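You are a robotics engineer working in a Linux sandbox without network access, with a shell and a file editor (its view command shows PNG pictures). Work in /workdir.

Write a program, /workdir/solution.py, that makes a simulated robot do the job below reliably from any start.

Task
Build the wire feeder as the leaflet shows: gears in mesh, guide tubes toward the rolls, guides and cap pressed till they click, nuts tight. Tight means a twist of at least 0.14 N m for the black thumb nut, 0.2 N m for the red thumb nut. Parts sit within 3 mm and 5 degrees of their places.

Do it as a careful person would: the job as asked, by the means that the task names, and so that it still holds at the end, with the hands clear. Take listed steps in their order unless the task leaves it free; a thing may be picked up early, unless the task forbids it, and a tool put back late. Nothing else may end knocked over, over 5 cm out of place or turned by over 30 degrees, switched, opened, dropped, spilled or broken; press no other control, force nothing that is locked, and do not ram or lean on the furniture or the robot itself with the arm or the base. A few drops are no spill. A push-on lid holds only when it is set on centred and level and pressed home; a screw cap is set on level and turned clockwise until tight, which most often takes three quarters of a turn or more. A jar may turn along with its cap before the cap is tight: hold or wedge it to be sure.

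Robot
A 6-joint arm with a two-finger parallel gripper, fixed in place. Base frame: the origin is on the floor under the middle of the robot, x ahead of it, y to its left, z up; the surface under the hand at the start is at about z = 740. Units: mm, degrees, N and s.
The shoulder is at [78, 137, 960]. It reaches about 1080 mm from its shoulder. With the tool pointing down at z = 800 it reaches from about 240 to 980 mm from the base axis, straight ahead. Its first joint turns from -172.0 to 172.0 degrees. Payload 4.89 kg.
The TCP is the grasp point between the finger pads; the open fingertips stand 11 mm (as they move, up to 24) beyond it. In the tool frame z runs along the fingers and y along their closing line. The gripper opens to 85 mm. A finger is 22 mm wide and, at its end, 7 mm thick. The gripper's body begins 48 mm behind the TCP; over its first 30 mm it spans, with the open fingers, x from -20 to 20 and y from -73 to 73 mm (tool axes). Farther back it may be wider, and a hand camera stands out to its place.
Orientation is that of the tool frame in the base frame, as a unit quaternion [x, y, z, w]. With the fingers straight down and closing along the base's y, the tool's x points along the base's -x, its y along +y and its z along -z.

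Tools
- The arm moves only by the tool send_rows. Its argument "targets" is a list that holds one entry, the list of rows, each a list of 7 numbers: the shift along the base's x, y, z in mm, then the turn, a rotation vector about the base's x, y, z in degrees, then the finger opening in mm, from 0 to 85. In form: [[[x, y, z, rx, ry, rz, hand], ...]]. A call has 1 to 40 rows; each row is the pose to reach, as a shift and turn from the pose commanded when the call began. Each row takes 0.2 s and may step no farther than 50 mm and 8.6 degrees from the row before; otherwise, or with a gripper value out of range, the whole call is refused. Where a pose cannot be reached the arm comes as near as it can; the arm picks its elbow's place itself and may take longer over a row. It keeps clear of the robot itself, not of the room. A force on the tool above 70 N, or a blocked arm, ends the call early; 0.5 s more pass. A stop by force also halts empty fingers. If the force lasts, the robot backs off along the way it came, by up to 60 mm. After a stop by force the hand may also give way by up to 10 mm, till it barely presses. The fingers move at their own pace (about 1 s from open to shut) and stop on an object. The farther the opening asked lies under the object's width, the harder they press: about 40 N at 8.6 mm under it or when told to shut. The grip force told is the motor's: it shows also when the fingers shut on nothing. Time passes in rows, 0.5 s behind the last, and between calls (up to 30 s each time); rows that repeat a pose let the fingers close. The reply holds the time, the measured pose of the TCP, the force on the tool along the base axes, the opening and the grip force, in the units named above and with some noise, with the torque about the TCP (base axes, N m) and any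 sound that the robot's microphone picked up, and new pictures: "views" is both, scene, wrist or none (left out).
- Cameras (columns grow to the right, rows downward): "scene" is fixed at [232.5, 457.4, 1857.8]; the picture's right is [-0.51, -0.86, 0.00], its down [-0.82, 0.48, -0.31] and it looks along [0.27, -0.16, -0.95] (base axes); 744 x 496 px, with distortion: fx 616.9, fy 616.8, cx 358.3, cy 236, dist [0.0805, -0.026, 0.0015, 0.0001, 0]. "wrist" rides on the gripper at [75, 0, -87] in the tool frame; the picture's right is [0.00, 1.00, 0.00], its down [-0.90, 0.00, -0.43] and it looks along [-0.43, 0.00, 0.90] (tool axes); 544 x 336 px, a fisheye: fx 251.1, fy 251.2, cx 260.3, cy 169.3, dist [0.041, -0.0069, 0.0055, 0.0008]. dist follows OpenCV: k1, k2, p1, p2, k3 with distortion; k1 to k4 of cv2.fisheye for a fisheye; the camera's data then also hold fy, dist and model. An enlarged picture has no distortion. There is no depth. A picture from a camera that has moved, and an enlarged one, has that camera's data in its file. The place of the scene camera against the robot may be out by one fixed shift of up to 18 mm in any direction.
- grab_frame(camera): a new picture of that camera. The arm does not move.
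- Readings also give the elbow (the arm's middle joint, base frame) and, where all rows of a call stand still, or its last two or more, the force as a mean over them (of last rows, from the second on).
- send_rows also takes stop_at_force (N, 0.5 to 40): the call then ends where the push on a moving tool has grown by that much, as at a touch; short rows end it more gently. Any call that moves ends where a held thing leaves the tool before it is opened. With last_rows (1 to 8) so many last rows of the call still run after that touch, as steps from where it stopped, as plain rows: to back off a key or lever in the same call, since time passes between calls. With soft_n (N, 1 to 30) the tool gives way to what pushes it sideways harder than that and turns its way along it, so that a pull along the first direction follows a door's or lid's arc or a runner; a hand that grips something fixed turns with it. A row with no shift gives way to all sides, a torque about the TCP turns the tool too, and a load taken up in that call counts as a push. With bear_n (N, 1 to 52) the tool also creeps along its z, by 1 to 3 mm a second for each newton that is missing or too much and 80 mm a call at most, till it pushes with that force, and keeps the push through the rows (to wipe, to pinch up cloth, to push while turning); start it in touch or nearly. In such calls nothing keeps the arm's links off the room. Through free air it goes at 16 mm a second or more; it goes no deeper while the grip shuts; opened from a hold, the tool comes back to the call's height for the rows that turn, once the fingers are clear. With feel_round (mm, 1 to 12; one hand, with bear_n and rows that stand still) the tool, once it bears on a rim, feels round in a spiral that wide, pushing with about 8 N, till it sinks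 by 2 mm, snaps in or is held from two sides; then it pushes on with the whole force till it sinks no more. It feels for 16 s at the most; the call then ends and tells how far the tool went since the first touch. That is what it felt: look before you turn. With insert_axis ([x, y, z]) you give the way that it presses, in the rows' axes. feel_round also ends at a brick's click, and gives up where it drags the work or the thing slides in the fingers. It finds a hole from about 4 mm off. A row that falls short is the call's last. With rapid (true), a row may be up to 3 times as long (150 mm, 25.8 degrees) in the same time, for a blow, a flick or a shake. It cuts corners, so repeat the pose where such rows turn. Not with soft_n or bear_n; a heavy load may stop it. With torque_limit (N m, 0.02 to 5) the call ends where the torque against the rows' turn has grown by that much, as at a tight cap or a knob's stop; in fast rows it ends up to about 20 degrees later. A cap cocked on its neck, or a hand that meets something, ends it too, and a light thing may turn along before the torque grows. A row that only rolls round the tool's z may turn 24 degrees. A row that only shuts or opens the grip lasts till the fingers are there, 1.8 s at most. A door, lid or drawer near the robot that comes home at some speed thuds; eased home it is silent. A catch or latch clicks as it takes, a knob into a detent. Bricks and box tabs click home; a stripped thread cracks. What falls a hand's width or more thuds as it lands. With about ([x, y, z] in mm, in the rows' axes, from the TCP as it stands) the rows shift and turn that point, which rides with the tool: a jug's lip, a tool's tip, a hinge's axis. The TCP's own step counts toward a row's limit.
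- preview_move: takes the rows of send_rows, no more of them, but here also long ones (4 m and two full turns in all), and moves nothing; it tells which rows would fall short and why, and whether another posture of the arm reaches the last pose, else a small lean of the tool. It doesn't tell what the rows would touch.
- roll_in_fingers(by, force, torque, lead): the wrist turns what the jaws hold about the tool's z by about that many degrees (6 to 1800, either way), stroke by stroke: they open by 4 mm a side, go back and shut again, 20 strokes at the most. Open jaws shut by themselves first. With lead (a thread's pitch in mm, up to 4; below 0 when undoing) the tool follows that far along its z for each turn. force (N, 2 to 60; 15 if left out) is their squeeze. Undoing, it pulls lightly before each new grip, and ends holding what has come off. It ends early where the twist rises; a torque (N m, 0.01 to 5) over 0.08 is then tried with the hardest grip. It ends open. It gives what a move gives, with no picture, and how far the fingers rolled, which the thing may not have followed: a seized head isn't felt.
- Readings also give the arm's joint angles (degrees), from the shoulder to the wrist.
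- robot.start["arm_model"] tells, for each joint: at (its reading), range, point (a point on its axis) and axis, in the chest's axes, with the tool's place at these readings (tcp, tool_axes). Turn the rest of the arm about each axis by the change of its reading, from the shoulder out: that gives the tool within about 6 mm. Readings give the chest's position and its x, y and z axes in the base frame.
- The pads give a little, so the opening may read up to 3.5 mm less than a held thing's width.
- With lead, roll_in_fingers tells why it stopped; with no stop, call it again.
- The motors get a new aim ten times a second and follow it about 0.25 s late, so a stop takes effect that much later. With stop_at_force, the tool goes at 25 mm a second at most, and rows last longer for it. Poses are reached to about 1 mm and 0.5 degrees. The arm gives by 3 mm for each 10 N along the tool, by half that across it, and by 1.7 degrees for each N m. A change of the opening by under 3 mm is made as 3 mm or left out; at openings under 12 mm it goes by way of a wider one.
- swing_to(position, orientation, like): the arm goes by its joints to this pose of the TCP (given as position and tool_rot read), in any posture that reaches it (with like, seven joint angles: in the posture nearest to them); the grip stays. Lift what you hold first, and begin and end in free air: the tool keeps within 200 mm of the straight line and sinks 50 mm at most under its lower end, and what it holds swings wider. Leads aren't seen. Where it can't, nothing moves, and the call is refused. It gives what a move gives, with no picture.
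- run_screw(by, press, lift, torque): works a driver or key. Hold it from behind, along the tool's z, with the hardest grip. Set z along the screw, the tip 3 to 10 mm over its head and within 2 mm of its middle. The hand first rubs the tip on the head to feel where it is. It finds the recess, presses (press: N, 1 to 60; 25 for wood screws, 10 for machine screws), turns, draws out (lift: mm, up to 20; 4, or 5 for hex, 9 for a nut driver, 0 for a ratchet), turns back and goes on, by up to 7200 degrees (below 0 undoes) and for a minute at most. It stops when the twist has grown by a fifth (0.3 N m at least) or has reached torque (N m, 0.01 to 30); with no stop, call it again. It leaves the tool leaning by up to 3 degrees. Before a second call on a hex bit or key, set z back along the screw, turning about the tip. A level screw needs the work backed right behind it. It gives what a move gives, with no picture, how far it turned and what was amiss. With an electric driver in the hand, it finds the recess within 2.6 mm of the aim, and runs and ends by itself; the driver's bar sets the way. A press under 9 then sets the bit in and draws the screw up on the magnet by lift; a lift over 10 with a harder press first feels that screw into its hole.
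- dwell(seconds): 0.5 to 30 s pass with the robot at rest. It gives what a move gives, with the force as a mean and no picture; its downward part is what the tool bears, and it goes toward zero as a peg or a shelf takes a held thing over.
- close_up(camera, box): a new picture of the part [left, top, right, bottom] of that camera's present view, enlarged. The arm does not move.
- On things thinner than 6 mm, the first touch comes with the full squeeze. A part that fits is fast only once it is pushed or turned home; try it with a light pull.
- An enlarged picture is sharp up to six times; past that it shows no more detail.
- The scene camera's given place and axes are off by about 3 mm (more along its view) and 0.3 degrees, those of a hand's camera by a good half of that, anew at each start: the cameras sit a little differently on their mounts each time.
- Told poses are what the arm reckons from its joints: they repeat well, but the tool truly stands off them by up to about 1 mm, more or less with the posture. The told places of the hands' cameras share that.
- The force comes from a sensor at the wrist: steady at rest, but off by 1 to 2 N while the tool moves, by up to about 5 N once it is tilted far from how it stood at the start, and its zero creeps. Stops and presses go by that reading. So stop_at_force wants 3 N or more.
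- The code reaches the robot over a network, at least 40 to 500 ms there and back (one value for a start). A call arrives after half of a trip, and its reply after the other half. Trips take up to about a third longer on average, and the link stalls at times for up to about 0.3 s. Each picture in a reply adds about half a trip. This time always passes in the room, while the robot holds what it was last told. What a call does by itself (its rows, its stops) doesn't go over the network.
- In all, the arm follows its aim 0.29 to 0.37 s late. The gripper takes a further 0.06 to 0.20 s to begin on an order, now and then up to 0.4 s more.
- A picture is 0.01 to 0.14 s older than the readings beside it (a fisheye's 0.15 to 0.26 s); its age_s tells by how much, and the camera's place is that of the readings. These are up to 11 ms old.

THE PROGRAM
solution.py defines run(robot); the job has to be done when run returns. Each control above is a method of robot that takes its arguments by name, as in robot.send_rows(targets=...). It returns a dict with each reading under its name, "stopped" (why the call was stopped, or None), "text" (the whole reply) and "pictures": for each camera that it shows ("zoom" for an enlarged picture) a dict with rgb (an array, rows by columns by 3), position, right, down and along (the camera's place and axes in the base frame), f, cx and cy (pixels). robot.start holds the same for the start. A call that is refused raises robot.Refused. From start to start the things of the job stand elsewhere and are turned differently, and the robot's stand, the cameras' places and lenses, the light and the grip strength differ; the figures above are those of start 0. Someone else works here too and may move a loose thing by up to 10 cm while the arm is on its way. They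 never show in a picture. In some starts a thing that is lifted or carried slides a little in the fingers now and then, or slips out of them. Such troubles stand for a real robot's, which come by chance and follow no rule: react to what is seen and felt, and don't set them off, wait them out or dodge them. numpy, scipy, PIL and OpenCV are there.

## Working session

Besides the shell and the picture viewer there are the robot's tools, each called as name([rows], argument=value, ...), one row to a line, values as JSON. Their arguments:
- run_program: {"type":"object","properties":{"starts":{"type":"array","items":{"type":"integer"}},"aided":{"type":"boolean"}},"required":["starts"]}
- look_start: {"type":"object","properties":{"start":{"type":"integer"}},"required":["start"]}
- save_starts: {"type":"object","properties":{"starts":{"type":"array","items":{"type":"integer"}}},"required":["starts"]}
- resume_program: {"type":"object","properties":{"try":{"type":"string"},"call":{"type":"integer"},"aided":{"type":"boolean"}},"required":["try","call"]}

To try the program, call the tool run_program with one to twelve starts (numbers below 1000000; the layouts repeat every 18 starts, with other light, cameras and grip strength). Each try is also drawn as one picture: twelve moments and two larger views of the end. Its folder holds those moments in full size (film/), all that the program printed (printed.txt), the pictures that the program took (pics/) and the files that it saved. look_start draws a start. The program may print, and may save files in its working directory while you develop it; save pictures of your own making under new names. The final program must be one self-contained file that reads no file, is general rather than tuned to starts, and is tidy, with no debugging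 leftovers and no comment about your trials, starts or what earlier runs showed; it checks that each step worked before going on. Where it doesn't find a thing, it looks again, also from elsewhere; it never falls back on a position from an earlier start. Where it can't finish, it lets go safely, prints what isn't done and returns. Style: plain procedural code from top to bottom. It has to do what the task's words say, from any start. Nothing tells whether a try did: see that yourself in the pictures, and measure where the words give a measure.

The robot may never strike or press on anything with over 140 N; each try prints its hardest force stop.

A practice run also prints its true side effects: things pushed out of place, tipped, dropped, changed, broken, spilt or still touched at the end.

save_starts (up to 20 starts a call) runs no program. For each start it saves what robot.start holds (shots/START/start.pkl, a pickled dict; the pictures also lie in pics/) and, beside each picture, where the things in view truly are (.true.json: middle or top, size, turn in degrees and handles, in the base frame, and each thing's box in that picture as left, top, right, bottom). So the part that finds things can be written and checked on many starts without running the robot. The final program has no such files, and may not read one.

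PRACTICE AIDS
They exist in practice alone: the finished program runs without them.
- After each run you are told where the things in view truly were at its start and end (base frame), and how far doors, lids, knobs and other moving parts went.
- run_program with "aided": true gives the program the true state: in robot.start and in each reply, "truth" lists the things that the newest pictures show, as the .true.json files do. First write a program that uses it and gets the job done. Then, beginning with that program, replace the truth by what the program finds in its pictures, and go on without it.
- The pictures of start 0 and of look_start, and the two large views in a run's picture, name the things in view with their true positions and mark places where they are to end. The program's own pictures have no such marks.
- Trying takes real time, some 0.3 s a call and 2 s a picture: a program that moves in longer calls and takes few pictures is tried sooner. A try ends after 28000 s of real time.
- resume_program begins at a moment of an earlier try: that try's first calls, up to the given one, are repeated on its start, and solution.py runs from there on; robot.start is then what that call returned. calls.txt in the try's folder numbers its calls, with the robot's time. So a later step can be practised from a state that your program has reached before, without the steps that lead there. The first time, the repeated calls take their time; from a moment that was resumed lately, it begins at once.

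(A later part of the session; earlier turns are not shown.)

```bash
cd /workdir && sed -n 900,1360p solution.py
```

```text
    spin_now = heading(middle - rig.shoulder) - 10
    views = [(-140, 0, 130), (-90, 0, 70), (-45, -22, 110), (0, 0, 70), (45, 22, 110), (90, 0, 70), (140, 0, 130)]
    shots = []
    for spin, lean, height in views:
        pose = shift(*middle) @ turn(z=spin_now + spin) @ turn(y=lean) @ shift(35, 0, height) @ DOWN
        if reachable(pose) and room(pose, moving_balls(), obstacles()) > 15 and travel(pose):
            shots.append(snapshot(middle, 100))
    if len(shots) < 4:
        return False
    align_readings(shots + rig.far_shots)

    def locate(shot, x):
        return shot['told'] @ nudged(np.eye(4), x[:6]), nudged(rig.plate, x[6:])

    spread = [2, 2, 3, 0.3, 0.3, 0.3, 5, 5, 3, 0.1, 0.1, 2]
    x, share = adjust(shots + rig.far_shots, PLATE, locate, spread, (6, 6, 5, 4, 3, 2, 2) + FINE)
    rig.mount_error, rig.plate = nudged(np.eye(4), x[:6]), nudged(rig.plate, x[6:])
    rig.table, rig.bench = rig.plate[2, 3] - PLATE_HEIGHT, rig.plate.copy()
    return share > 0.6


# ---------------------------------------------------------------- finding the loose parts

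DARK = ['pinion', 'black nut', 'roll']


def sighting(kind, pose, share, close=True):
    """A part as it was seen: the share of its edges that were confirmed, and whether that was from close by.

    Its lead is the evidence for this pose against the ones that look much the same.
    """
    return SimpleNamespace(kind=kind, pose=pose, share=share, close=close, lead=0.15)


def middle_of(part):
    return apply(part.pose, MIDDLES[part.kind])


def resting(kind, pose, point=None):
    """The pose, brought down on the table; with a point, so that the part's middle lies over it."""
    lowest = min(apply(pose, SHAPES[kind]['edges'][:, :3])[:, 2].min(), pose[2, 3])
    aside = (0, 0) if point is None else (point - apply(pose, MIDDLES[kind]))[:2]
    return shift(*aside, rig.table - lowest) @ pose


def on_table(part):
    return part.pose[2, 3] < resting(part.kind, part.pose)[2, 3] + 5


def is_tilted(pose):
    return np.abs(pose[2, :3]).max() < 0.99


def stance(tilt, side):
    """The orientation of a part that is tilted from upright toward one of its sides."""
    return turn(y=tilt) @ turn(z=-side)


def attitudes(kind):
    """The ways in which a part may lie, the usual ones first: the orientations to try, and the match they need."""
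    period = PERIODS[kind] or 1
    upright = [turn(z=yaw) for yaw in np.arange(0, period, 4.5)]
    lying = [turn(z=yaw) @ turn(x=side) for yaw in range(0, 360, 6) for side in (90, -90)]
    ways = [(lying, 0), (upright, 0)] if 'guide' in kind else [(upright, 0)]
    if kind in rig.dropped:
        for tilt, sides in list(STANCES[kind].items())[1:]:
            yaws = np.arange(0, period if tilt == 180 else 360, 6)
            least = 0.6 if kind == 'cap' else 0.72
            ways += [([turn(z=yaw) @ stance(tilt, side) for yaw in yaws], least) for side in sides if side < period]
    return ways


def refit(shot, kind, pose, span=0.0):
    """Refines the pose of a part that rests on a level face; also gives the share of its edges that are confirmed."""
    spins = PERIODS[kind] or abs(pose[2, 2]) < 0.99
    if span:
        poses = spun(pose, (0, -2.5, 2.5, -5, 5) if spins else (0,), MIDDLES[kind])
        pose = search(shot, SHAPES[kind], poses, grid(span, 0.7), 0.7)
    return fit([shot], SHAPES[kind], pose, [2, 2, 0, 0, 0, 4 if spins else 0], FINE[1:], about=MIDDLES[kind])


def best_twin(shot, kind, pose, lead=0.0):
    """The pose, which has that lead, or one that looks much the same and overtakes it; and by how much."""
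    details, twins = TWINS.get(kind, ([], [np.eye(4)]))
    poses = [refit(shot, kind, resting(kind, pose @ twin))[0] for twin in twins]
    scores = [sum(agreement(shot, detail, pose) for detail in details) for pose in poses]
    scores[0] += lead
    return poses[np.argmax(scores)], max(scores) - scores[0]


def has_hue(shot, kind, pose):
    """Whether the picture has the colour of that kind of part where the pose puts it."""
    def hue(colours):
        red, green, blue = np.log(colours.reshape(-1, 3) + 8.0).T
        return np.median([red - green, blue - green], 1)

    points = 0.8 * SHAPES[kind]['edges'][:, :3] + 0.2 * np.array(MIDDLES[kind])
    own = hue(sample(shot['rgb'], project(shot, apply(inverse(shot['camera']) @ pose, points))[None]))
    usual = HUES.get(kind, (0.03, -0.03))
    return length(own - hue(shot['rgb'][::4, ::4]) - usual) < 0.2 + 0.35 * length(usual)


def recognise(shot, kind, point):
    """The part of that kind that best explains the picture round the point."""
    best = None
    for orientations, least in attitudes(kind):
        poses = [resting(kind, orientation, point) for orientation in orientations]
        pose = search(shot, SHAPES[kind], poses, grid(13.5, 1.5), 1.5)
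        pose, share = refit(shot, kind, pose, 2.8)
        if kind in TWINS and share > 0.4 and not is_tilted(pose):
            pose, share = refit(shot, kind, best_twin(shot, kind, pose)[0])
        elif kind == 'cap' and abs(pose[2, 2]) < 0.1:
            both_ways = [refit(shot, kind, way, 2.8) for way in spun(pose, (0, 180), MIDDLES[kind])]
            pose, share = max(both_ways, key=lambda way: way[1])
        share *= 1 if has_hue(shot, kind, pose) else 0.4
        if best is None or share > max(best.share + 0.08, least):
            best = sighting(kind, pose, share, close=shot['radius'] < 120)
        if best.share > 0.9:
            break
    return best


def table_in_view(shot, points, margin):
    """Which of the points lie over the table and in plain view, by that margin in mm."""
    x, y, _ = apply(inverse(rig.bench), points).T
    local = apply(inverse(shot['camera']), points)
    screens = shot['screens'] + moved(BODY, rig.plate)['solids'] + moved(LEAFLET, rig.leaflet)['solids']
    seen = (np.abs(x) < 600) & (y > -312) & (y < 440)
    seen &= inside(shot, project(shot, local), 2 + margin * shot['f'] / local[:, 2:].clip(50))
    eye = shot['camera'][:3, 3]
    behind = eye + (points - eye) * (rig.table + 1 - eye[2]) / (points[:, 2:] - eye[2])
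    seen[seen] = unhidden(behind[seen], eye, screens, margin + 3)
    return seen


def apart(a, b):
    return length((a - b)[:2])


def stands_clear(point, parts, distance=24):
    """Whether the point is neither near the middle of one of the parts nor in its body."""
    bodies = [one for part in parts for one in part_blocks(part.kind, part.pose)]
    outside = clearance(np.r_[point, 4][None], bodies) > 0
    return outside and all(apart(point, middle_of(part)) > distance for part in parts)


def table_top(shot):
    """The picture as seen from above, at the height of the loose parts: colours, what is table, and the points."""
    image, _, points = plan_view(shot, shift(*shot['target'][:2], rig.table + 12), *[1.4 * shot['radius']] * 2)
    return image, table_in_view(shot, points.reshape(-1, 3), 0).reshape(image.shape[:2]), points


def patches(image, seen, points):
    """Each patch on the table that has the tint of a part: the kinds that it may be, and its middle."""
    image = np.where(seen[..., None], image, np.median(image[seen], 0))
    ground = cv2.medianBlur(image.astype(np.uint8), 111)
    red, green, blue = np.log((cv2.GaussianBlur(image, (0, 0), 1) + 8) / (ground + 8.0)).transpose(2, 0, 1)
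    tint = np.dstack([green, red - green, blue - green])
    found = []
    for kinds, *ranges in TINTS:
        low, high = np.transpose(ranges)
        mask = (seen & (tint > low).all(2) & (tint < high).all(2)).astype(np.uint8)
        mask = cv2.morphologyEx(mask, cv2.MORPH_OPEN, np.ones((3, 3)))
        mask = cv2.morphologyEx(mask, cv2.MORPH_CLOSE, np.ones((7, 7)))
        found += [(kinds, points[blob].mean(0)) for blob in blobs(mask, 50 if kinds == ['roll'] else 130, 6000)]
    return found


def outlines(image, seen, points):
    """The middle of each thing on the table that has sharp edges, which a shadow has not."""
    level = np.log(image + 8)
    detail = np.abs(cv2.GaussianBlur(level, (0, 0), 1.2) - cv2.GaussianBlur(level, (0, 0), 3)).max(2)
    mask = (detail > 0.035) * cv2.erode(seen.astype(np.uint8), np.ones((11, 11)))
    return [points[blob].mean(0) for blob in blobs(cv2.morphologyEx(mask, cv2.MORPH_CLOSE, np.ones((9, 9))), 200, 6000)]


def parts_in(shot, known, expected):
    """The parts on the table, apart from the known ones. From afar, a thing that matches no shape well counts too."""
    top = table_top(shot)
    if top[1].sum() < 1000:
        return []
    needed = [seat.kind for seat in rig.steps]
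    found, tried = [], []
    places = [(DARK if part.kind in DARK else [part.kind], middle_of(part)) for part in expected]
    for kinds, point in places + patches(*top):
        for kind in [kind for kind in kinds if kind in needed]:
            if stands_clear(point, known + [other for other in found if other.share > 0.8]):
                if all(kind != other or apart(point, place) > 4 for other, place in tried):
                    found.append(recognise(shot, kind, point))
                    tried.append((kind, point))
    best = []
    for part in sorted(found, key=lambda part: -part.share - 0.2 * (part.kind == 'arm')):
        if part.share > 0.55 and stands_clear(middle_of(part), known + best):
            best.append(part)
    missing = [] if any(part.kind == needed[0] for part in rig.loose + best) else needed[:1]
    for point in outlines(*top):
        if stands_clear(point, known + best, 32) and table_in_view(shot, point[None], 10)[0]:
            kinds = [kind for kind in DARK if kind in needed] + missing or needed[-1:]
            part = max((recognise(shot, kind, point) for kind in dict.fromkeys(kinds)), key=lambda part: part.share)
            if (part.share > 0.55 or not part.close) and stands_clear(middle_of(part), known + best):
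                best.append(part)
    return best


def notice(shot):
    """Brings the list of loose parts up to date with a picture."""
    def well_seen(part):
        point = middle_of(part)
        return apart(point, shot['target']) < 1.4 * shot['radius'] - 25 and table_in_view(shot, point[None], 18)[0]

    expected = [part for part in rig.loose if well_seen(part)]
    known = [part for part in expected if part.close and refit(shot, part.kind, part.pose, 2.8)[1] > 0.6]
    rig.loose = known + [part for part in rig.loose if not well_seen(part)]
    for part in parts_in(shot, known, expected):
        others = [other for other in rig.loose if stands_clear(middle_of(other), [part])]
        if well_seen(part) or len(others) == len(rig.loose):
            rig.loose = others + [part]


def survey(wanted=None):
    """Looks over the whole table, from other sides each time; for a wanted kind, till one of it is known."""
    rig.surveys += 1
    areas = ((0, -170), (-380, -170), (-380, 150), (0, 150), (380, 150), (380, -170))
    walls = ((-112, 0), (0, -90), (112, -10), (0, 90)) if wanted else ()
    views = [(apply(rig.bench, [x, y, -50]), 400, 230) for x, y in areas]
    views += [(apply(rig.plate, [x, y, -50]), 280, 125) for x, y in walls]
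    for target, distance, radius in views:
        shot = view(target, distance, radius, skip=(rig.surveys - 1) % 3 * 2)
        if shot is not None:
            notice(shot)
        if any(part.kind == wanted and part.share > 0.55 for part in rig.loose):
            return


def screens():
    """The solids that may hide a part on the feeder: the plate, the parts fitted to it and the part in the hand."""
    shapes = [moved(SHAPES[part.kind], part.pose) for part in rig.fitted]
    if rig.held is not None:
        shapes.append(moved(SHAPES[rig.held.kind], rig.tool @ rig.held.grip))
    return joined(moved(prism(oblong(200, 155), -PLATE_HEIGHT, -1.5, show=''), rig.plate), *shapes)['solids']


def all_orientations(kind):
    """Orientations of a part, about 15 degrees apart."""
    return [turn(z=yaw) @ stance(tilt, side) for tilt in range(0, 181, 15) for side in range(0, PERIODS[kind] or 1, 15)
            for yaw in np.linspace(0, 360, int(24 * np.sin(np.radians(tilt))) + 1, endpoint=False)]


def views_round(point):
    """Three pictures of the point, from sides that lie far apart."""
    poses, shots = list(viewpoints(point, 200, 22))[:24], []
    while poses and len(shots) < 3:
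        eyes = [shot['camera'] for shot in shots]
        poses.sort(key=lambda pose: -min((length((pose @ rig.mount - eye)[:3, 3]) for eye in eyes), default=0))
        if travel(poses.pop(0)):
            shots.append(snapshot(point, 55))
    return shots


def any_pose(shots, kind, point):
    """The part of that kind that best explains the pictures round the point, however it leans; or None."""
    shape, things, hidden_by = SHAPES[kind], obstacles(), screens()
    floor = shift(z=PLATE_HEIGHT * (point[2] > rig.plate[2, 3]))
    lying = [floor @ resting(kind, orientation, point) for way, _ in attitudes(kind) for orientation in way]
    leaning = [floor @ resting(kind, orientation, point) for orientation in all_orientations(kind)]
    socket = 6 if 'guide' in kind and point[2] > rig.plate[2, 3] else 0
    raised = np.vstack([grid(12, 3) + [0, 0, height] for height in range(-socket, 31, 3)])
    guesses = best_matches(shots, shape, lying, grid(13.5, 1.5), 1.5)[:10]
    guesses += best_matches(shots, shape, leaning, raised, 3)[:60]
    found = []
    for guess in guesses:
        pose, share = fit(shots, shape, guess, [3, 3, 3, 8, 8, 8], COARSE + FINE, hidden_by, about=MIDDLES[kind])
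        if clearance(carried(pose, part_balls(kind)), things) > -5 - socket and has_hue(shots[0], kind, pose):
            found.append(sighting(kind, pose, share))
    return max(found, key=lambda part: part.share, default=None)


def study(kind, point):
    """Lists a fallen part of that kind, if one lies round the point."""
    rig.opening = 85.0
    shots = views_round(point)
    part = any_pose(shots, kind, point) if len(shots) > 1 else None
    if part is not None and part.share > 0.55:
        rig.loose.append(part)


def follow_plate(shot):
    """Measures the plate afresh, since the feeder may have been shifted; tells whether it was found."""
    pose, share = fit([shot], PLATE, rig.plate, [1, 1, 0, 0, 0, 0.5], (3, 2) + FINE, screens())
    for span, step in ((20, 1), (110, 3)):
        if share < 0.8:
            guess = search(shot, PLATE, spun(rig.plate, step * np.arange(-8, 9)), grid(span, step), step)
            other = fit([shot], PLATE, guess, [3, 3, 0, 0, 0, 2], (3, 2) + FINE, screens())
            pose, share = other if other[1] > share else (pose, share)
    if share > 0.5:
        for part in rig.fitted:
            part.pose = pose @ inverse(rig.plate) @ part.pose
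        rig.plate = pose
    return share > 0.5


def watch_feeder():
    """Takes the picture against which a part that falls on the feeder will stand out."""
    rig.opening = 85.0
    rig.watched = view(rig.plate[:3, 3], 280, 135)
    if rig.watched is not None:
        follow_plate(rig.watched)


def search_feeder(kind):
    """Looks for a fallen part where the feeder differs most from its last picture."""
    rig.opening = 85.0
    if rig.watched is None or not travel(rig.watched['read']):
        return
    shots = rig.watched, snapshot(rig.watched['target'], rig.watched['radius'])
    (old, seen, points), (new, _, _) = (plan_view(shot, rig.plate @ shift(z=15), 104, 82) for shot in shots)
    change = np.log(cv2.GaussianBlur(new + 8, (0, 0), 1) / cv2.GaussianBlur(old + 8, (0, 0), 1))
    change = seen * np.abs(change - np.median(change, (0, 1))).max(2).clip(0, 0.5)
    spots = blobs(cv2.morphologyEx((change > 0.15).astype(np.uint8), cv2.MORPH_CLOSE, np.ones((5, 5))), 100, 9000)
    if spots:
        spot = max(spots, key=lambda spot: change[spot].sum())
        study(kind, np.average(points[spot], 0, change[spot] ** 2))


def inspect(part, skip=0):
    """Looks closely at where the part was last seen, and lists afresh what lies there."""
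    point, wanted = middle_of(part), rig.steps[0].kind
    shot = view(point, 210, 80, skip=skip) if on_table(part) else None
    if shot is not None:
        notice(shot)
    rig.loose = [other for other in rig.loose if other is not part]
    if not on_table(part):
        search_feeder(part.kind)
    elif wanted in rig.dropped and shot is not None and all(other.kind != wanted for other in rig.loose):
        top = table_top(shot)
        spots = outlines(*top) + [spot for kinds, spot in patches(*top) if wanted in kinds]
        spots = [spot for spot in spots if apart(spot, point) < 30 and stands_clear(spot, rig.loose)]
        if spots:
            study(wanted, spots[0])


def look_round(point):
    """Looks over the table round the point."""
    for skip in (0, 3):
        shot = view([point[0], point[1], rig.table + 10], 330, 170, skip=skip)
        if shot is not None:
            notice(shot)


def locate(kind):
    """A loose part of that kind that a close look has shown, or None."""
    last_survey = rig.surveys + 3
    for attempt in range(24):
        listed = [part for part in rig.loose if part.kind == kind and part.share > 0.55]
        doubtful = [part for part in rig.loose if not part.close and (part.share < 0.7 or {kind, part.kind} <= {*DARK})]
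        if listed:
            part = min(listed, key=lambda part: (on_table(part), part.share < 0.7, not part.close,
                                                 apart(middle_of(part), rig.tool[:3, 3])))
            if part.close:
                return part
            inspect(part, skip=attempt % 3)
            if stands_clear(middle_of(part), [other for other in rig.loose if other.close]):
                look_round(middle_of(part))
        elif doubtful:
            inspect(min(doubtful, key=lambda part: part.share), skip=attempt % 3)
        elif rig.surveys < last_survey:
            survey(kind)
    return None


# ---------------------------------------------------------------- taking hold

def pinches(point, angles, width, attitude=np.eye(4), leans=(0,)):
    """Holds whose fingertips end round a point of a part: the tool's pose in the part's frame, and the width."""
    holds = []
    for angle in angles:
        for lean in leans:
            aside = 6.5 * np.clip(lean / 30, -1, 1)
            rise = (11 - abs(aside)) * abs(np.sin(np.radians(lean)))
            tips = shift(*point) @ attitude @ shift(z=rise) @ turn(z=angle) @ turn(y=lean) @ shift(x=-aside)
            holds.append(SimpleNamespace(tool=tips @ DOWN @ shift(z=-fingertip(width)), width=width,
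                                         risk=0.15 * abs(lean)))
    return holds


ALL_ROUND = range(0, 360, 15)
CROSSWISE = (90, 270)
LEANS = (0, 15, -15, 30, -30, 45, -45, 54, -54)
STEEP = 0.57  # the cosine of the most that the hand may lean


def fitting_holds(kind, leans=(0,), all_round=ALL_ROUND):
    """The holds with which a part can be put in its seat."""
    if 'guide' in kind:
        return pinches((0, 0, 30), CROSSWISE, 12, leans=leans)
    point, angles, width = {'pinion': ((0, 0, 10), all_round, 16), 'gear': ((0, 0, 10), range(0, 360, 90), 15),
                            'cap': ((0, 0, 3), all_round, 18), 'roll': ((0, 0, 2), all_round, 37),
                            'arm': ((0, 2, 6), CROSSWISE, 30)}.get(kind, ((0, 0, 8), all_round, 26))
    return pinches(point, angles, width, leans=leans)


def clasps(point, angles, width, half_breadth, half_height, attitude=np.eye(4)):
    """Holds from all round the closing line on two opposite faces of a part, deep ones and shallow ones."""
    holds = []
    for lean in range(0, 360, 15):
        corner = half_breadth * abs(np.sin(np.radians(lean))) + half_height * abs(np.cos(np.radians(lean)))
        for overlap in (14, 10, 7, 5):
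            tool = turn(y=lean) @ shift(z=corner - overlap) @ DOWN @ shift(z=-fingertip(width))
            holds += [SimpleNamespace(tool=shift(*point) @ attitude @ turn(z=angle) @ tool, width=width,
                                      risk=6 + 30 / overlap) for angle in angles]
    return holds


@cache
def carrying_holds(kind):
    """All holds with which a part can be lifted."""
    holds, ends = fitting_holds(kind, LEANS, range(0, 360, 5)), turn(x=90)
    if 'guide' in kind:
        for side in (-1, 1):
            holds += pinches((0, side, 31), CROSSWISE, 12, turn(x=-45 * side))
            holds += pinches((0, -7 * side, 8), CROSSWISE, 12, turn(x=-90 * side), LEANS)
            holds += pinches((0, -7 * side, 22), (0, 180), 44, turn(x=-90 * side), LEANS)
        for height in (9, 35):
            holds += clasps((0, 0, height), CROSSWISE, 12, 9, 9) + clasps((0, 0, height), (0, 180), 18, 6, 9)
        holds += clasps((0, 0, 22), (0, 180), 44, 6, 9, ends) + clasps((0, 0, 22), (0, 180), 18, 6, 9)
    elif kind == 'arm':
        holds += pinches((0, -8.3, 6), (0, 180), 75.5, leans=LEANS)
        holds += clasps((0, 0, 11), CROSSWISE, 30, 11, 11) + clasps((0, 14, 11), (0, 180), 21.5, 11, 11, ends)
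    elif kind == 'gear':
        holds += pinches((0, 0, 1.5), ALL_ROUND, 44, leans=LEANS) + clasps((0, 0, 4), range(0, 360, 18), 44, 0, 4)
        holds += clasps((0, 0, 14), range(0, 360, 90), 15, 7, 6)
    elif kind == 'pinion':
        holds += clasps((0, 0, 4), ALL_ROUND, 28, 0, 4) + clasps((0, 0, 14), ALL_ROUND, 16, 0, 5.5)
    else:
        height, width = 2 * MIDDLES[kind][2], holds[0].width
        holds += clasps((0, 0, height - 6), ALL_ROUND, width, 0, 6)
        holds += clasps(MIDDLES[kind], (0, 180), height, 7, 7, ends)
        holds += pinches((0, 0, height - 2.5), ALL_ROUND, width, turn(x=180), (0, 45, -45))
        for yaw in ALL_ROUND if kind == 'cap' else ():
            holds += pinches((0, 0, 6.3), (0, 180), width, turn(z=yaw) @ turn(y=135))
    body = part_blocks(kind, np.eye(4))
    return [hold for hold in holds if clearance(carried(hold.tool, hand_balls(wide(hold))), body) > 0.3]


@cache
def ways_upright(kind):
    """Each stance of a part with the holds that it admits and the number of moves that it is from upright."""
    holds = carrying_holds(kind)
    tools = np.array([hold.tool for hold in holds])
    hands = np.array([carried(hold.tool, hand_balls(wide(hold))) for hold in holds])
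    settling = {tilt: range(0, 360, 15) for tilt in SETTLING_TILTS.get(kind, ())}
    stances = []
    for tilt, side in [(tilt, side) for tilt, sides in {**STANCES[kind], **settling}.items() for side in sides]:
        up = stance(tilt, side)[2, :3]
        floor = (SHAPES[kind]['edges'][:, :3] @ up).min()
        admits = (tools[:, :3, 2] @ up < -STEEP) & ((hands[..., :3] @ up - hands[..., 3]).min(1) > floor)
        admits &= np.abs(tools[:, :3, 1] @ up) < 0.2
        moves = 0 if tilt == 0 else tilt / 90 if tilt in settling else 9
        stances.append(SimpleNamespace(attitude=stance(tilt, side), admits=admits, moves=moves))
    for _ in range(3):
        for one in stances:
```

```bash
cd /workdir && sed -n 1360,1807p solution.py
```

```text
        for one in stances:
            one.moves = min([one.moves] + [other.moves + 1 for other in stances if (one.admits & other.admits).any()])
    return sorted(stances, key=lambda one: one.moves)


def wide(hold):
    """The opening with which the fingers come to a hold and leave it."""
    return min(hold.width + 9, 85)


def backed(tool, distance):
    return tool @ shift(z=-distance)


def in_sight(tool):
    """Whether the hand camera, on the way to this pose, sees past the feeder what the fingers will take."""
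    points = apply(tool, [(-12, 0, 15), (0, 0, 15), (12, 0, 15)])
    return unhidden(points, (backed(tool, 40) @ rig.mount)[:3, 3], moved(HOUSING, rig.plate)['solids'], -2).all()


def room_for(hold, pose, things):
    """How much room the hand has as it comes to this hold on a part, or leaves it; a blind hold counts as tight."""
    tool = pose @ hold.tool
    if tool[2, 2] > -STEEP or not (reachable(tool) and reachable(backed(tool, 40))):
        return -10.0
    if any(length(difference(tool, miss) / [6, 6, 6, 20, 20, 20]) < 1 for miss in rig.misses):
        return -10.0
    least = np.inf if in_sight(tool) else 1.0
    for distance in (0, 12, 25, 40):
        least = min(least, room(backed(tool, distance), hand_balls(wide(hold)), things))
        if least < -4:
            break
    return least


def plan_fitting(kind, pose, seat, things):
    """The hold, and the pose on the plate, that leave most room for a part that lies at the pose; or None."""
    best, best_score = None, -np.inf
    for hold in fitting_holds(kind):
        here = room_for(hold, pose, things)
        if here < 1.5 or pose[2, 2] < 0.99:
            continue
        roll = posture(pose @ hold.tool)[1]
        for goal in [seat.pose @ turn(z=angle) for angle in range(0, 360, seat.period)]:
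            goal_roll = posture(rig.plate @ goal @ hold.tool)[1]
            score = min(here, 10) - 0.01 * abs(roll) - 0.02 * abs(goal_roll - roll) - 0.02 * abs(goal_roll)
            if score + 6 > best_score:
                there = room_for(hold, rig.plate @ goal, things)
                if there > 0.3 and score + min(there, 6) > best_score:
                    best, best_score = (hold, goal), score + min(there, 6)
    return best


def free_spots(near, things):
    """Clear places on the table within easy reach, the nearest first."""
    spots = [apply(rig.bench, [x, y, -PLATE_HEIGHT]) for x in range(-520, 521, 20) for y in range(-260, 121, 20)]
    spots = [spot for spot in spots if 450 < apart(spot, rig.shoulder) < 800]
    rooms = [min(clearance(np.array([[*spot, 0]]), things), 80) for spot in spots]
    order = np.argsort([apart(spot, near) - 8 * free for spot, free in zip(spots, rooms)])
    return [spots[k] for k in order]


def plan_parking(part, hold, target, seat, spots, things):
    """A pose on the table, in the target stance, where this hold can leave the part and the next can take it."""
    holds = carrying_holds(part.kind)
    onward = [target.admits & other.admits for other in ways_upright(part.kind) if other.moves < target.moves]
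    onward = sorted([holds[k] for k in np.flatnonzero(np.any(onward, 0))], key=lambda hold: hold.risk)[:12]
    roll = posture(part.pose @ hold.tool)[1]
    for spot in spots:
        poses = [resting(part.kind, turn(z=yaw) @ target.attitude, spot) for yaw in range(0, 360, 20)]
        poses.sort(key=lambda pose: abs(posture(pose @ hold.tool)[1] - roll) - 0.5 * posture(pose @ hold.tool)[0])
        for pose in [pose for pose in poses if room_for(hold, pose, things) > 1.9]:
            if any(room_for(other, pose, things) > 1.9 for other in onward):
                return pose
            if target.moves == 0 and plan_fitting(part.kind, pose, seat, things):
                return pose
    return None


def plan_moving(part, seat):
    """A hold, roomy if possible, and a pose on the table as near to upright as one move brings the part; or None."""
    things = obstacles(without=part)
    spots = free_spots(middle_of(part), things)[:30:6]
    rooms = np.array([room_for(hold, part.pose, things) for hold in carrying_holds(part.kind)])
    costs = [hold.risk + 5 * (part.pose @ hold.tool)[2, 2] + 10 * abs((part.pose @ hold.tool)[2, 1])
             for hold in carrying_holds(part.kind)] - rooms.clip(0, 6)
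    distances = sorted({target.moves for target in ways_upright(part.kind)})
    for margin, moves in [(margin, moves) for margin in (1.5, -1, -4) for moves in distances]:
        options = [(costs[k], k, target) for target in ways_upright(part.kind) if target.moves == moves
                   for k in np.flatnonzero(target.admits & (rooms > margin))]
        for _, k, target in sorted(options, key=lambda option: option[0])[:8]:
            hold = carrying_holds(part.kind)[k]
            pose = plan_parking(part, hold, target, seat, spots, things)
            if pose is not None:
                return hold, pose
    return None


def holding():
    """Whether the fingers still stand on what they took."""
    return rig.held is not None and -4.5 < rig.gap - rig.held.hold.width < 3


def lift(distance):
    return glide(drawn_in(rig.aim, rig.aim[2, 3] + distance), step=15, stop_at_force=25)


def pick(part, hold):
    """Takes the part up after a last look at it; tells whether it is in the hand."""
    rig.opening = wide(hold)
    part.close, tool = False, part.pose @ hold.tool
    if not travel(backed(tool, 40)):
        rig.misses.append(tool)
        return False
    shot = snapshot(middle_of(part), 45)
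    pose, share = refit(shot, part.kind, part.pose, 4.2) if in_sight(tool) else (part.pose, part.share)
    if share < 0.55:
        rig.misses.append(tool)
        return False
    if in_sight(tool) and on_table(part) and not is_tilted(pose):
        twin, lead = best_twin(shot, part.kind, pose, part.lead)
        if length(difference(twin, pose)[3:]) > 10:
            part.pose, part.close, part.lead = twin, True, lead + 0.15
            return False
    tool = pose @ hold.tool
    if follow(between(rig.aim, tool, 5) + [tool], stop_at_force=6)['stopped']:
        short = length((rig.tool - tool)[:3, 3])
        glide(backed(tool, 40 if short > 2 else short + 1))
        if short > 2:
            rig.misses.append(tool)
            return False
    rig.held = SimpleNamespace(kind=part.kind, hold=hold, grip=inverse(rig.tool) @ pose)
    set_opening(0)
    if not holding() or (lift(32)['stopped'] and holding()):
        rig.misses.append(tool)
        let_go()
        return False
    rig.loose = [other for other in rig.loose if other is not part]
    return holding()


def measure_grip():
    """Finds how the part now lies in the fingers, where it may have slid; tells whether the picture confirms it."""
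    held = rig.held
    shape, middle = SHAPES[held.kind], MIDDLES[held.kind]
    shot = snapshot(apply(rig.tool @ held.grip, middle), 42)
    axes, expected = shot['tool'], shot['tool'] @ held.grip
    pivot = shift(*apply(axes, [0, 0, fingertip(rig.gap) - 4]))
    tilted = [pivot @ turn(*angle * axes[:3, 1]) @ inverse(pivot) @ expected for angle in range(-30, 31, 3)]
    best, best_score = None, 0.45
    for poses, most_slide, tilt, doubt in (([expected], 1, 0, 0), ([expected], 9, 0, 0.08), (tilted, 9, 4, 0.3)):
        slides = [(0, y, z) for y in np.arange(-1.4, 1.5, 0.7) for z in np.arange(-0.7, most_slide, 0.7)]
        pose = search(shot, shape, poses, slides @ axes[:3, :3].T, 0.7)
        spread = [0.05 + tilt / 8, 1, 2, tilt / 4, tilt, 2 if PERIODS[held.kind] else 0]
        pose, share = fit([shot], shape, pose, spread, FINE[2:], axes=axes, about=middle)
        if share - doubt > best_score:
            best, best_score = pose, share - doubt
    if best is not None:
        held.grip = inverse(axes) @ best
    return best is not None


def let_go(distance=40):
    """Opens the fingers a little and draws them back."""
    set_opening(wide(rig.held.hold))
    rig.held = None
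    glide(drawn_in(backed(rig.aim, distance), 0), step=15)


def lower(goal, force=5.0, step=2.5):
    """Goes toward the goal till something touches."""
    return follow(between(rig.aim, goal, step), stop_at_force=force)


def set_down(pose):
    """Puts the held part down on the table in this pose, and lets go only once it stands there."""
    held = rig.held
    if not travel(shift(z=32) @ pose @ inverse(held.grip)) or not holding():
        return False
    measure_grip()
    tool = pose @ inverse(held.grip)
    if not lower(shift(z=7) @ tool, step=5)['stopped']:
        lower(shift(z=-7) @ tool, 4.0, 1.5)
    if not holding():
        return False
    if rig.tool[2, 3] > tool[2, 3] + 6:
        lift(32)
        return False
    let_go()
    rig.loose.append(sighting(held.kind, pose, 1.0, close=not is_tilted(pose)))
    return True


def put_aside():
    """Puts the held part down at a free place, upright if the hold allows it."""
    held, things = rig.held, obstacles()
    stances = [one.attitude for one in ways_upright(held.kind)]
    for spot in free_spots(rig.tool[:3, 3], things)[:60:15]:
        poses = (resting(held.kind, turn(z=yaw) @ attitude, spot) for attitude in stances for yaw in range(0, 360, 30))
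        pose = next((pose for pose in poses if room_for(held.hold, pose, things) > 1.5), None)
        if not holding() or pose is not None and set_down(pose):
            return


# ---------------------------------------------------------------- putting parts in their seats

MESH_YAW = 8.04
THREAD_START = 27.3
THREADS = {'black nut': (1.0, 0.14), 'red nut': (1.25, 0.2)}  # pitch, and the twist that counts as tight


def seat_for(kind, at, height, yaw=0.0, period=15, entry=POST_HEIGHT):
    """A seat: its pose on the plate, its symmetry, and the height at which the part's foot meets it."""
    return SimpleNamespace(kind=kind, pose=shift(*at, height) @ turn(z=yaw), period=period, entry=entry)


def leaflet_steps():
    """The seats, in the order of the leaflet."""
    return [seat_for('pinion', DRIVE, 1.5, period=90),
            seat_for('gear', SHAFTS[0], 1.5, MESH_YAW, 18), seat_for('gear', SHAFTS[1], 1.5, -MESH_YAW, 18),
            seat_for('cap', DRIVE, 21),
            seat_for('inlet guide', SOCKETS[0], -8, 0, 360, 0), seat_for('centre guide', SOCKETS[1], -8, 0, 180, 0),
            seat_for('outlet guide', SOCKETS[2], -8, 180, 360, 0),
            *[seat_for('roll', at, 9.5, period=90) for at in SHAFTS],
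            *[seat_for('black nut', at, 22.3) for at in SHAFTS],
            *[seat_for('arm', at, 0, period=360) for at in STUDS],
            *[seat_for('red nut', at, 21.5) for at in STUDS]]


def check_seat(shot, kind, goal):
    """The part as the picture shows it at or over this pose on the plate, and by how much it stands too high."""
    pose = rig.plate @ goal
    pose = search(shot, SHAPES[kind], [pose], np.outer(np.arange(-2.1, 12, 0.7), [0, 0, 1]), 0.7, screens())
    spread = [0.1, 0.1, 3, 0, 0, 3 if PERIODS[kind] else 0]
    pose, share = fit([shot], SHAPES[kind], pose, spread, FINE, screens(), rig.plate)
    part = sighting(kind, pose, share)
    part.high = (inverse(rig.plate @ goal) @ pose)[2, 3]
    return part


def confirm_seat(kind, goal):
    """Looks, if need be from other sides too, whether the part sits in its seat, and lists it as fitted or loose."""
    middle = apply(rig.plate @ goal, MIDDLES[kind])
    seen = [check_seat(snapshot(middle, 50), kind, goal)]
    for skip in (2, 5):
        shot = None if seen[-1].share > 0.6 and seen[-1].high < 2.6 else view(middle, 150, 50, ahead=25, skip=skip)
        if shot is not None:
            seen.append(check_seat(shot, kind, goal))
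    part = max(seen, key=lambda part: part.share + 0.15 * (part.high < 2.6))
    if part.share < 0.45:
        rig.dropped.add(kind)
        search_feeder(kind)
    else:
        (rig.fitted if part.high < 2.6 else rig.loose).append(part)
    return part.share >= 0.45 and part.high < 2.6


def height_held():
    """How high the foot of the held part stands over the plate."""
    return (inverse(rig.plate) @ rig.tool @ rig.held.grip)[2, 3]


def turned(tool, angle, axis):
    """The tool pose, turned round the upright through the origin of axis."""
    pivot = shift(*axis[:3, 3])
    return pivot @ turn(z=angle) @ inverse(pivot) @ tool


def ease_in(seat, goal, depth):
    """Lowers the held part till its foot is within depth of the goal; feels for the way where it catches."""
    lower(shift(z=-2) @ rig.plate @ goal @ inverse(rig.held.grip))
    for reach in (0, 3, 0, 4.5):
        if not holding() or height_held() < goal[2, 3] + depth:
            break
        if reach:
            send([rig.aim] * 5, bear_n=10, feel_round=reach)
        else:
            swing = 6 if seat.kind in ('pinion', 'gear', 'roll') else 2
            send([turned(rig.aim, swing * np.sin(k * np.pi / 6), rig.plate @ goal) for k in range(13)], bear_n=7)
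    return holding() and height_held() < goal[2, 3] + depth


def click_in(seat, goal):
    """Presses the held part home; tells whether it clicked, or is at least seen to stand deep in its seat."""
    clicks = rig.clicks
    if not ease_in(seat, goal, 4):
        return False
    for force in (26, 34):
        send([rig.aim] * 14, bear_n=force)
        if rig.clicks > clicks:
            return True
    send([rig.aim] * 5, bear_n=5)
    return holding() and measure_grip() and height_held() < goal[2, 3] + 3


def press_from_above(seat):
    """Pushes a part home with the tips of the shut fingers."""
    top = apply(rig.plate @ seat.pose, [0, 0, 2 * MIDDLES[seat.kind][2]])
    tool = rig.aim.copy()
    tool[:3, 3] = top + [0, 0, fingertip(0)]
    set_opening(0)
    glide(shift(z=14) @ tool)
    lower(shift(z=-2) @ tool)
    send([rig.aim] * 16, bear_n=38)
    glide(shift(z=50) @ tool, step=15)


def stroke_range(tool_at):
    """The widest range of yaws through which the open fingers can turn round a nut."""
    balls, things = hand_balls(32), obstacles()
    yaws = posture(tool_at(0))[1] - np.arange(-160, 161, 4)
    clear = np.array([[room(tool_at(yaw), balls, things) > 0.5 for yaw in yaws]])
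    runs = blobs(clear, 1, len(yaws)) or [~clear]
    return yaws[max(runs, key=np.sum)[0]][[0, -1]]


def tighten(seat):
    """Screws the held nut down clockwise, stroke by stroke, till it keeps withstanding more than its tight twist."""
    pitch, tight = THREADS[seat.kind]
    axis = rig.plate @ shift(*seat.pose[:2, 3])
    off_middle, height, snug, proofs, missed = rig.held.grip[1, 3], THREAD_START, False, 0, 0

    def tool_at(yaw, sunk=0.0):
        foot = max(height - sunk * pitch / 360, seat.pose[2, 3])
        return axis @ shift(z=foot + 11.5) @ turn(z=yaw) @ DOWN @ shift(0, -off_middle, -fingertip(26))

    start = rig.aim.copy()
    first = [shift(z=-1 - angle * pitch / 360) @ turned(start, -angle, axis) for angle in range(0, 91, 10)]
    send(first, torque_limit=0.1)
    height -= pitch / 4
    for _ in range(60):
        begin, end = stroke_range(lambda yaw: tool_at(yaw, 320))
        now = begin + posture(tool_at(begin))[1] - posture(rig.tool)[1]
        back = [rig.aim] + [tool_at(yaw) for yaw in np.linspace(now, begin, int(abs(begin - now) / 22) + 2)]
        send(back + [tool_at(begin)] * 2, [32] * (len(back) + 1) + [0])
        missed = 0 if holding() else missed + 1
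        if missed > 3:
            return False
        if missed:
            continue
        near_home = height < seat.pose[2, 3] + 1.5
        sweep, step = (min(begin - end, 40), 2) if snug else (begin - end, 8.4 if near_home else 20)
        angles = np.linspace(0, sweep, int(np.ceil(sweep / step)) + 1)
        roll = posture(rig.tool)[1]
        reply = send([tool_at(begin - angle, angle) for angle in angles], torque_limit=1.9 * tight if snug else 0.08)
        height -= (posture(rig.tool)[1] - roll) * pitch / 360
        twist = np.inf if reply['stopped'] else reply['moment'][2]
        if snug and twist > 1.1 * tight:
            proofs += 2 if twist > 1.4 * tight else 1
        snug = twist > 0.06
        if proofs >= 4:
            return True
    return False


def install(seat, goal):
    """Carries the held part to its seat, puts it in and checks it; tells whether it sits there."""
    held = rig.held
    rise = seat.entry - seat.pose[2, 3]
    if seat.kind in THREADS:
        begin, _ = stroke_range(lambda yaw: rig.plate @ shift(*seat.pose[:2, 3], THREAD_START - 1) @ turn(z=yaw) @ DOWN
                                @ shift(z=-8 - fingertip(26)))
        goal = seat.pose @ turn(z=begin - heading((held.hold.tool @ inverse(DOWN))[:3, 0]))
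    if not (travel(shift(z=rise + 14) @ rig.plate @ goal @ inverse(held.grip)) and holding()):
        return False
    if not (follow_plate(snapshot(rig.plate[:3, 3], 125)) and measure_grip()):
        return False
    glide(shift(z=rise + 4) @ rig.plate @ goal @ inverse(held.grip))
    clicks, pressed = rig.clicks, seat.kind == 'cap' or 'guide' in seat.kind
    if seat.kind in THREADS:
        lower(shift(z=rise - 3) @ rig.plate @ goal @ inverse(held.grip), 4.0, 1.5)
        done = holding() and height_held() < THREAD_START + 5 and tighten(seat)
    else:
        done = click_in(seat, goal) if pressed else ease_in(seat, goal, 2.5)
    if not done:
        glide(shift(z=rise + 14) @ rig.aim, step=5, stop_at_force=15)
        return False
    let_go()
    if pressed and rig.clicks == clicks:
        part = check_seat(snapshot(apply(rig.plate @ goal, MIDDLES[seat.kind]), 50), seat.kind, goal)
        if part.share > 0.6 and part.high < 4:
            press_from_above(seat)
    return confirm_seat(seat.kind, goal)


def look_for_dropped():
    """Looks for the part that has left the fingers."""
    kind, point = rig.held.kind, apply(rig.tool @ rig.held.grip, MIDDLES[rig.held.kind])
    print(f'The {kind} slipped out of the fingers.')
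    rig.held = None
    rig.dropped.add(kind)
    lift(50)
    look_round(point)
    search_feeder(kind)


def assemble(seat):
    """Fetches a part and puts it in the seat; tells whether that worked."""
    if seat.kind == 'roll':
        gear = min(rig.fitted, key=lambda part: apart(part.pose[:3, 3], (rig.plate @ seat.pose)[:3, 3]))
        seat.pose = shift(*seat.pose[:3, 3]) @ turn(z=heading((inverse(rig.plate) @ gear.pose)[:3, 0]))
    watch_feeder()
    for _ in range(24):
        part = locate(seat.kind)
        if part is None:
            return False
        fitting = on_table(part) and plan_fitting(part.kind, part.pose, seat, obstacles(without=part))
        moving = None if fitting else plan_moving(part, seat)
        if fitting and pick(part, fitting[0]):
            for _ in range(2):
                if holding() and install(seat, fitting[1]):
                    return True
        elif moving and pick(part, moving[0]):
            set_down(moving[1])
        elif not (fitting or moving):
            part.close, rig.misses = False, []
        if holding():
            put_aside()
        if holding():
            return False
        if rig.held is not None:
            look_for_dropped()
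    return False


def retreat():
    """Sets down what may still be in the fingers, and raises the open hand clear of everything."""
    if holding():
        lower(shift(z=rig.table - rig.aim[2, 3]) @ rig.aim, step=5)
        let_go()
    rig.opening = 85.0
    travel(drawn_in(rig.aim, rig.table + 300))


def run(robot):
    wake(robot)
    rig.steps = leaflet_steps()
    try:
        if find_feeder() and find_leaflet() and calibrate():
            survey()
            while rig.steps and assemble(rig.steps[0]):
                rig.steps.pop(0)
        else:
            print('The feeder and its leaflet could not be made out.')
    except robot.Refused as refusal:
        print(f'A move was refused: {refusal}')
    retreat()
    print('Not fitted: ' + ', '.join(seat.kind for seat in rig.steps) if rig.steps else 'The wire feeder is built.')
```

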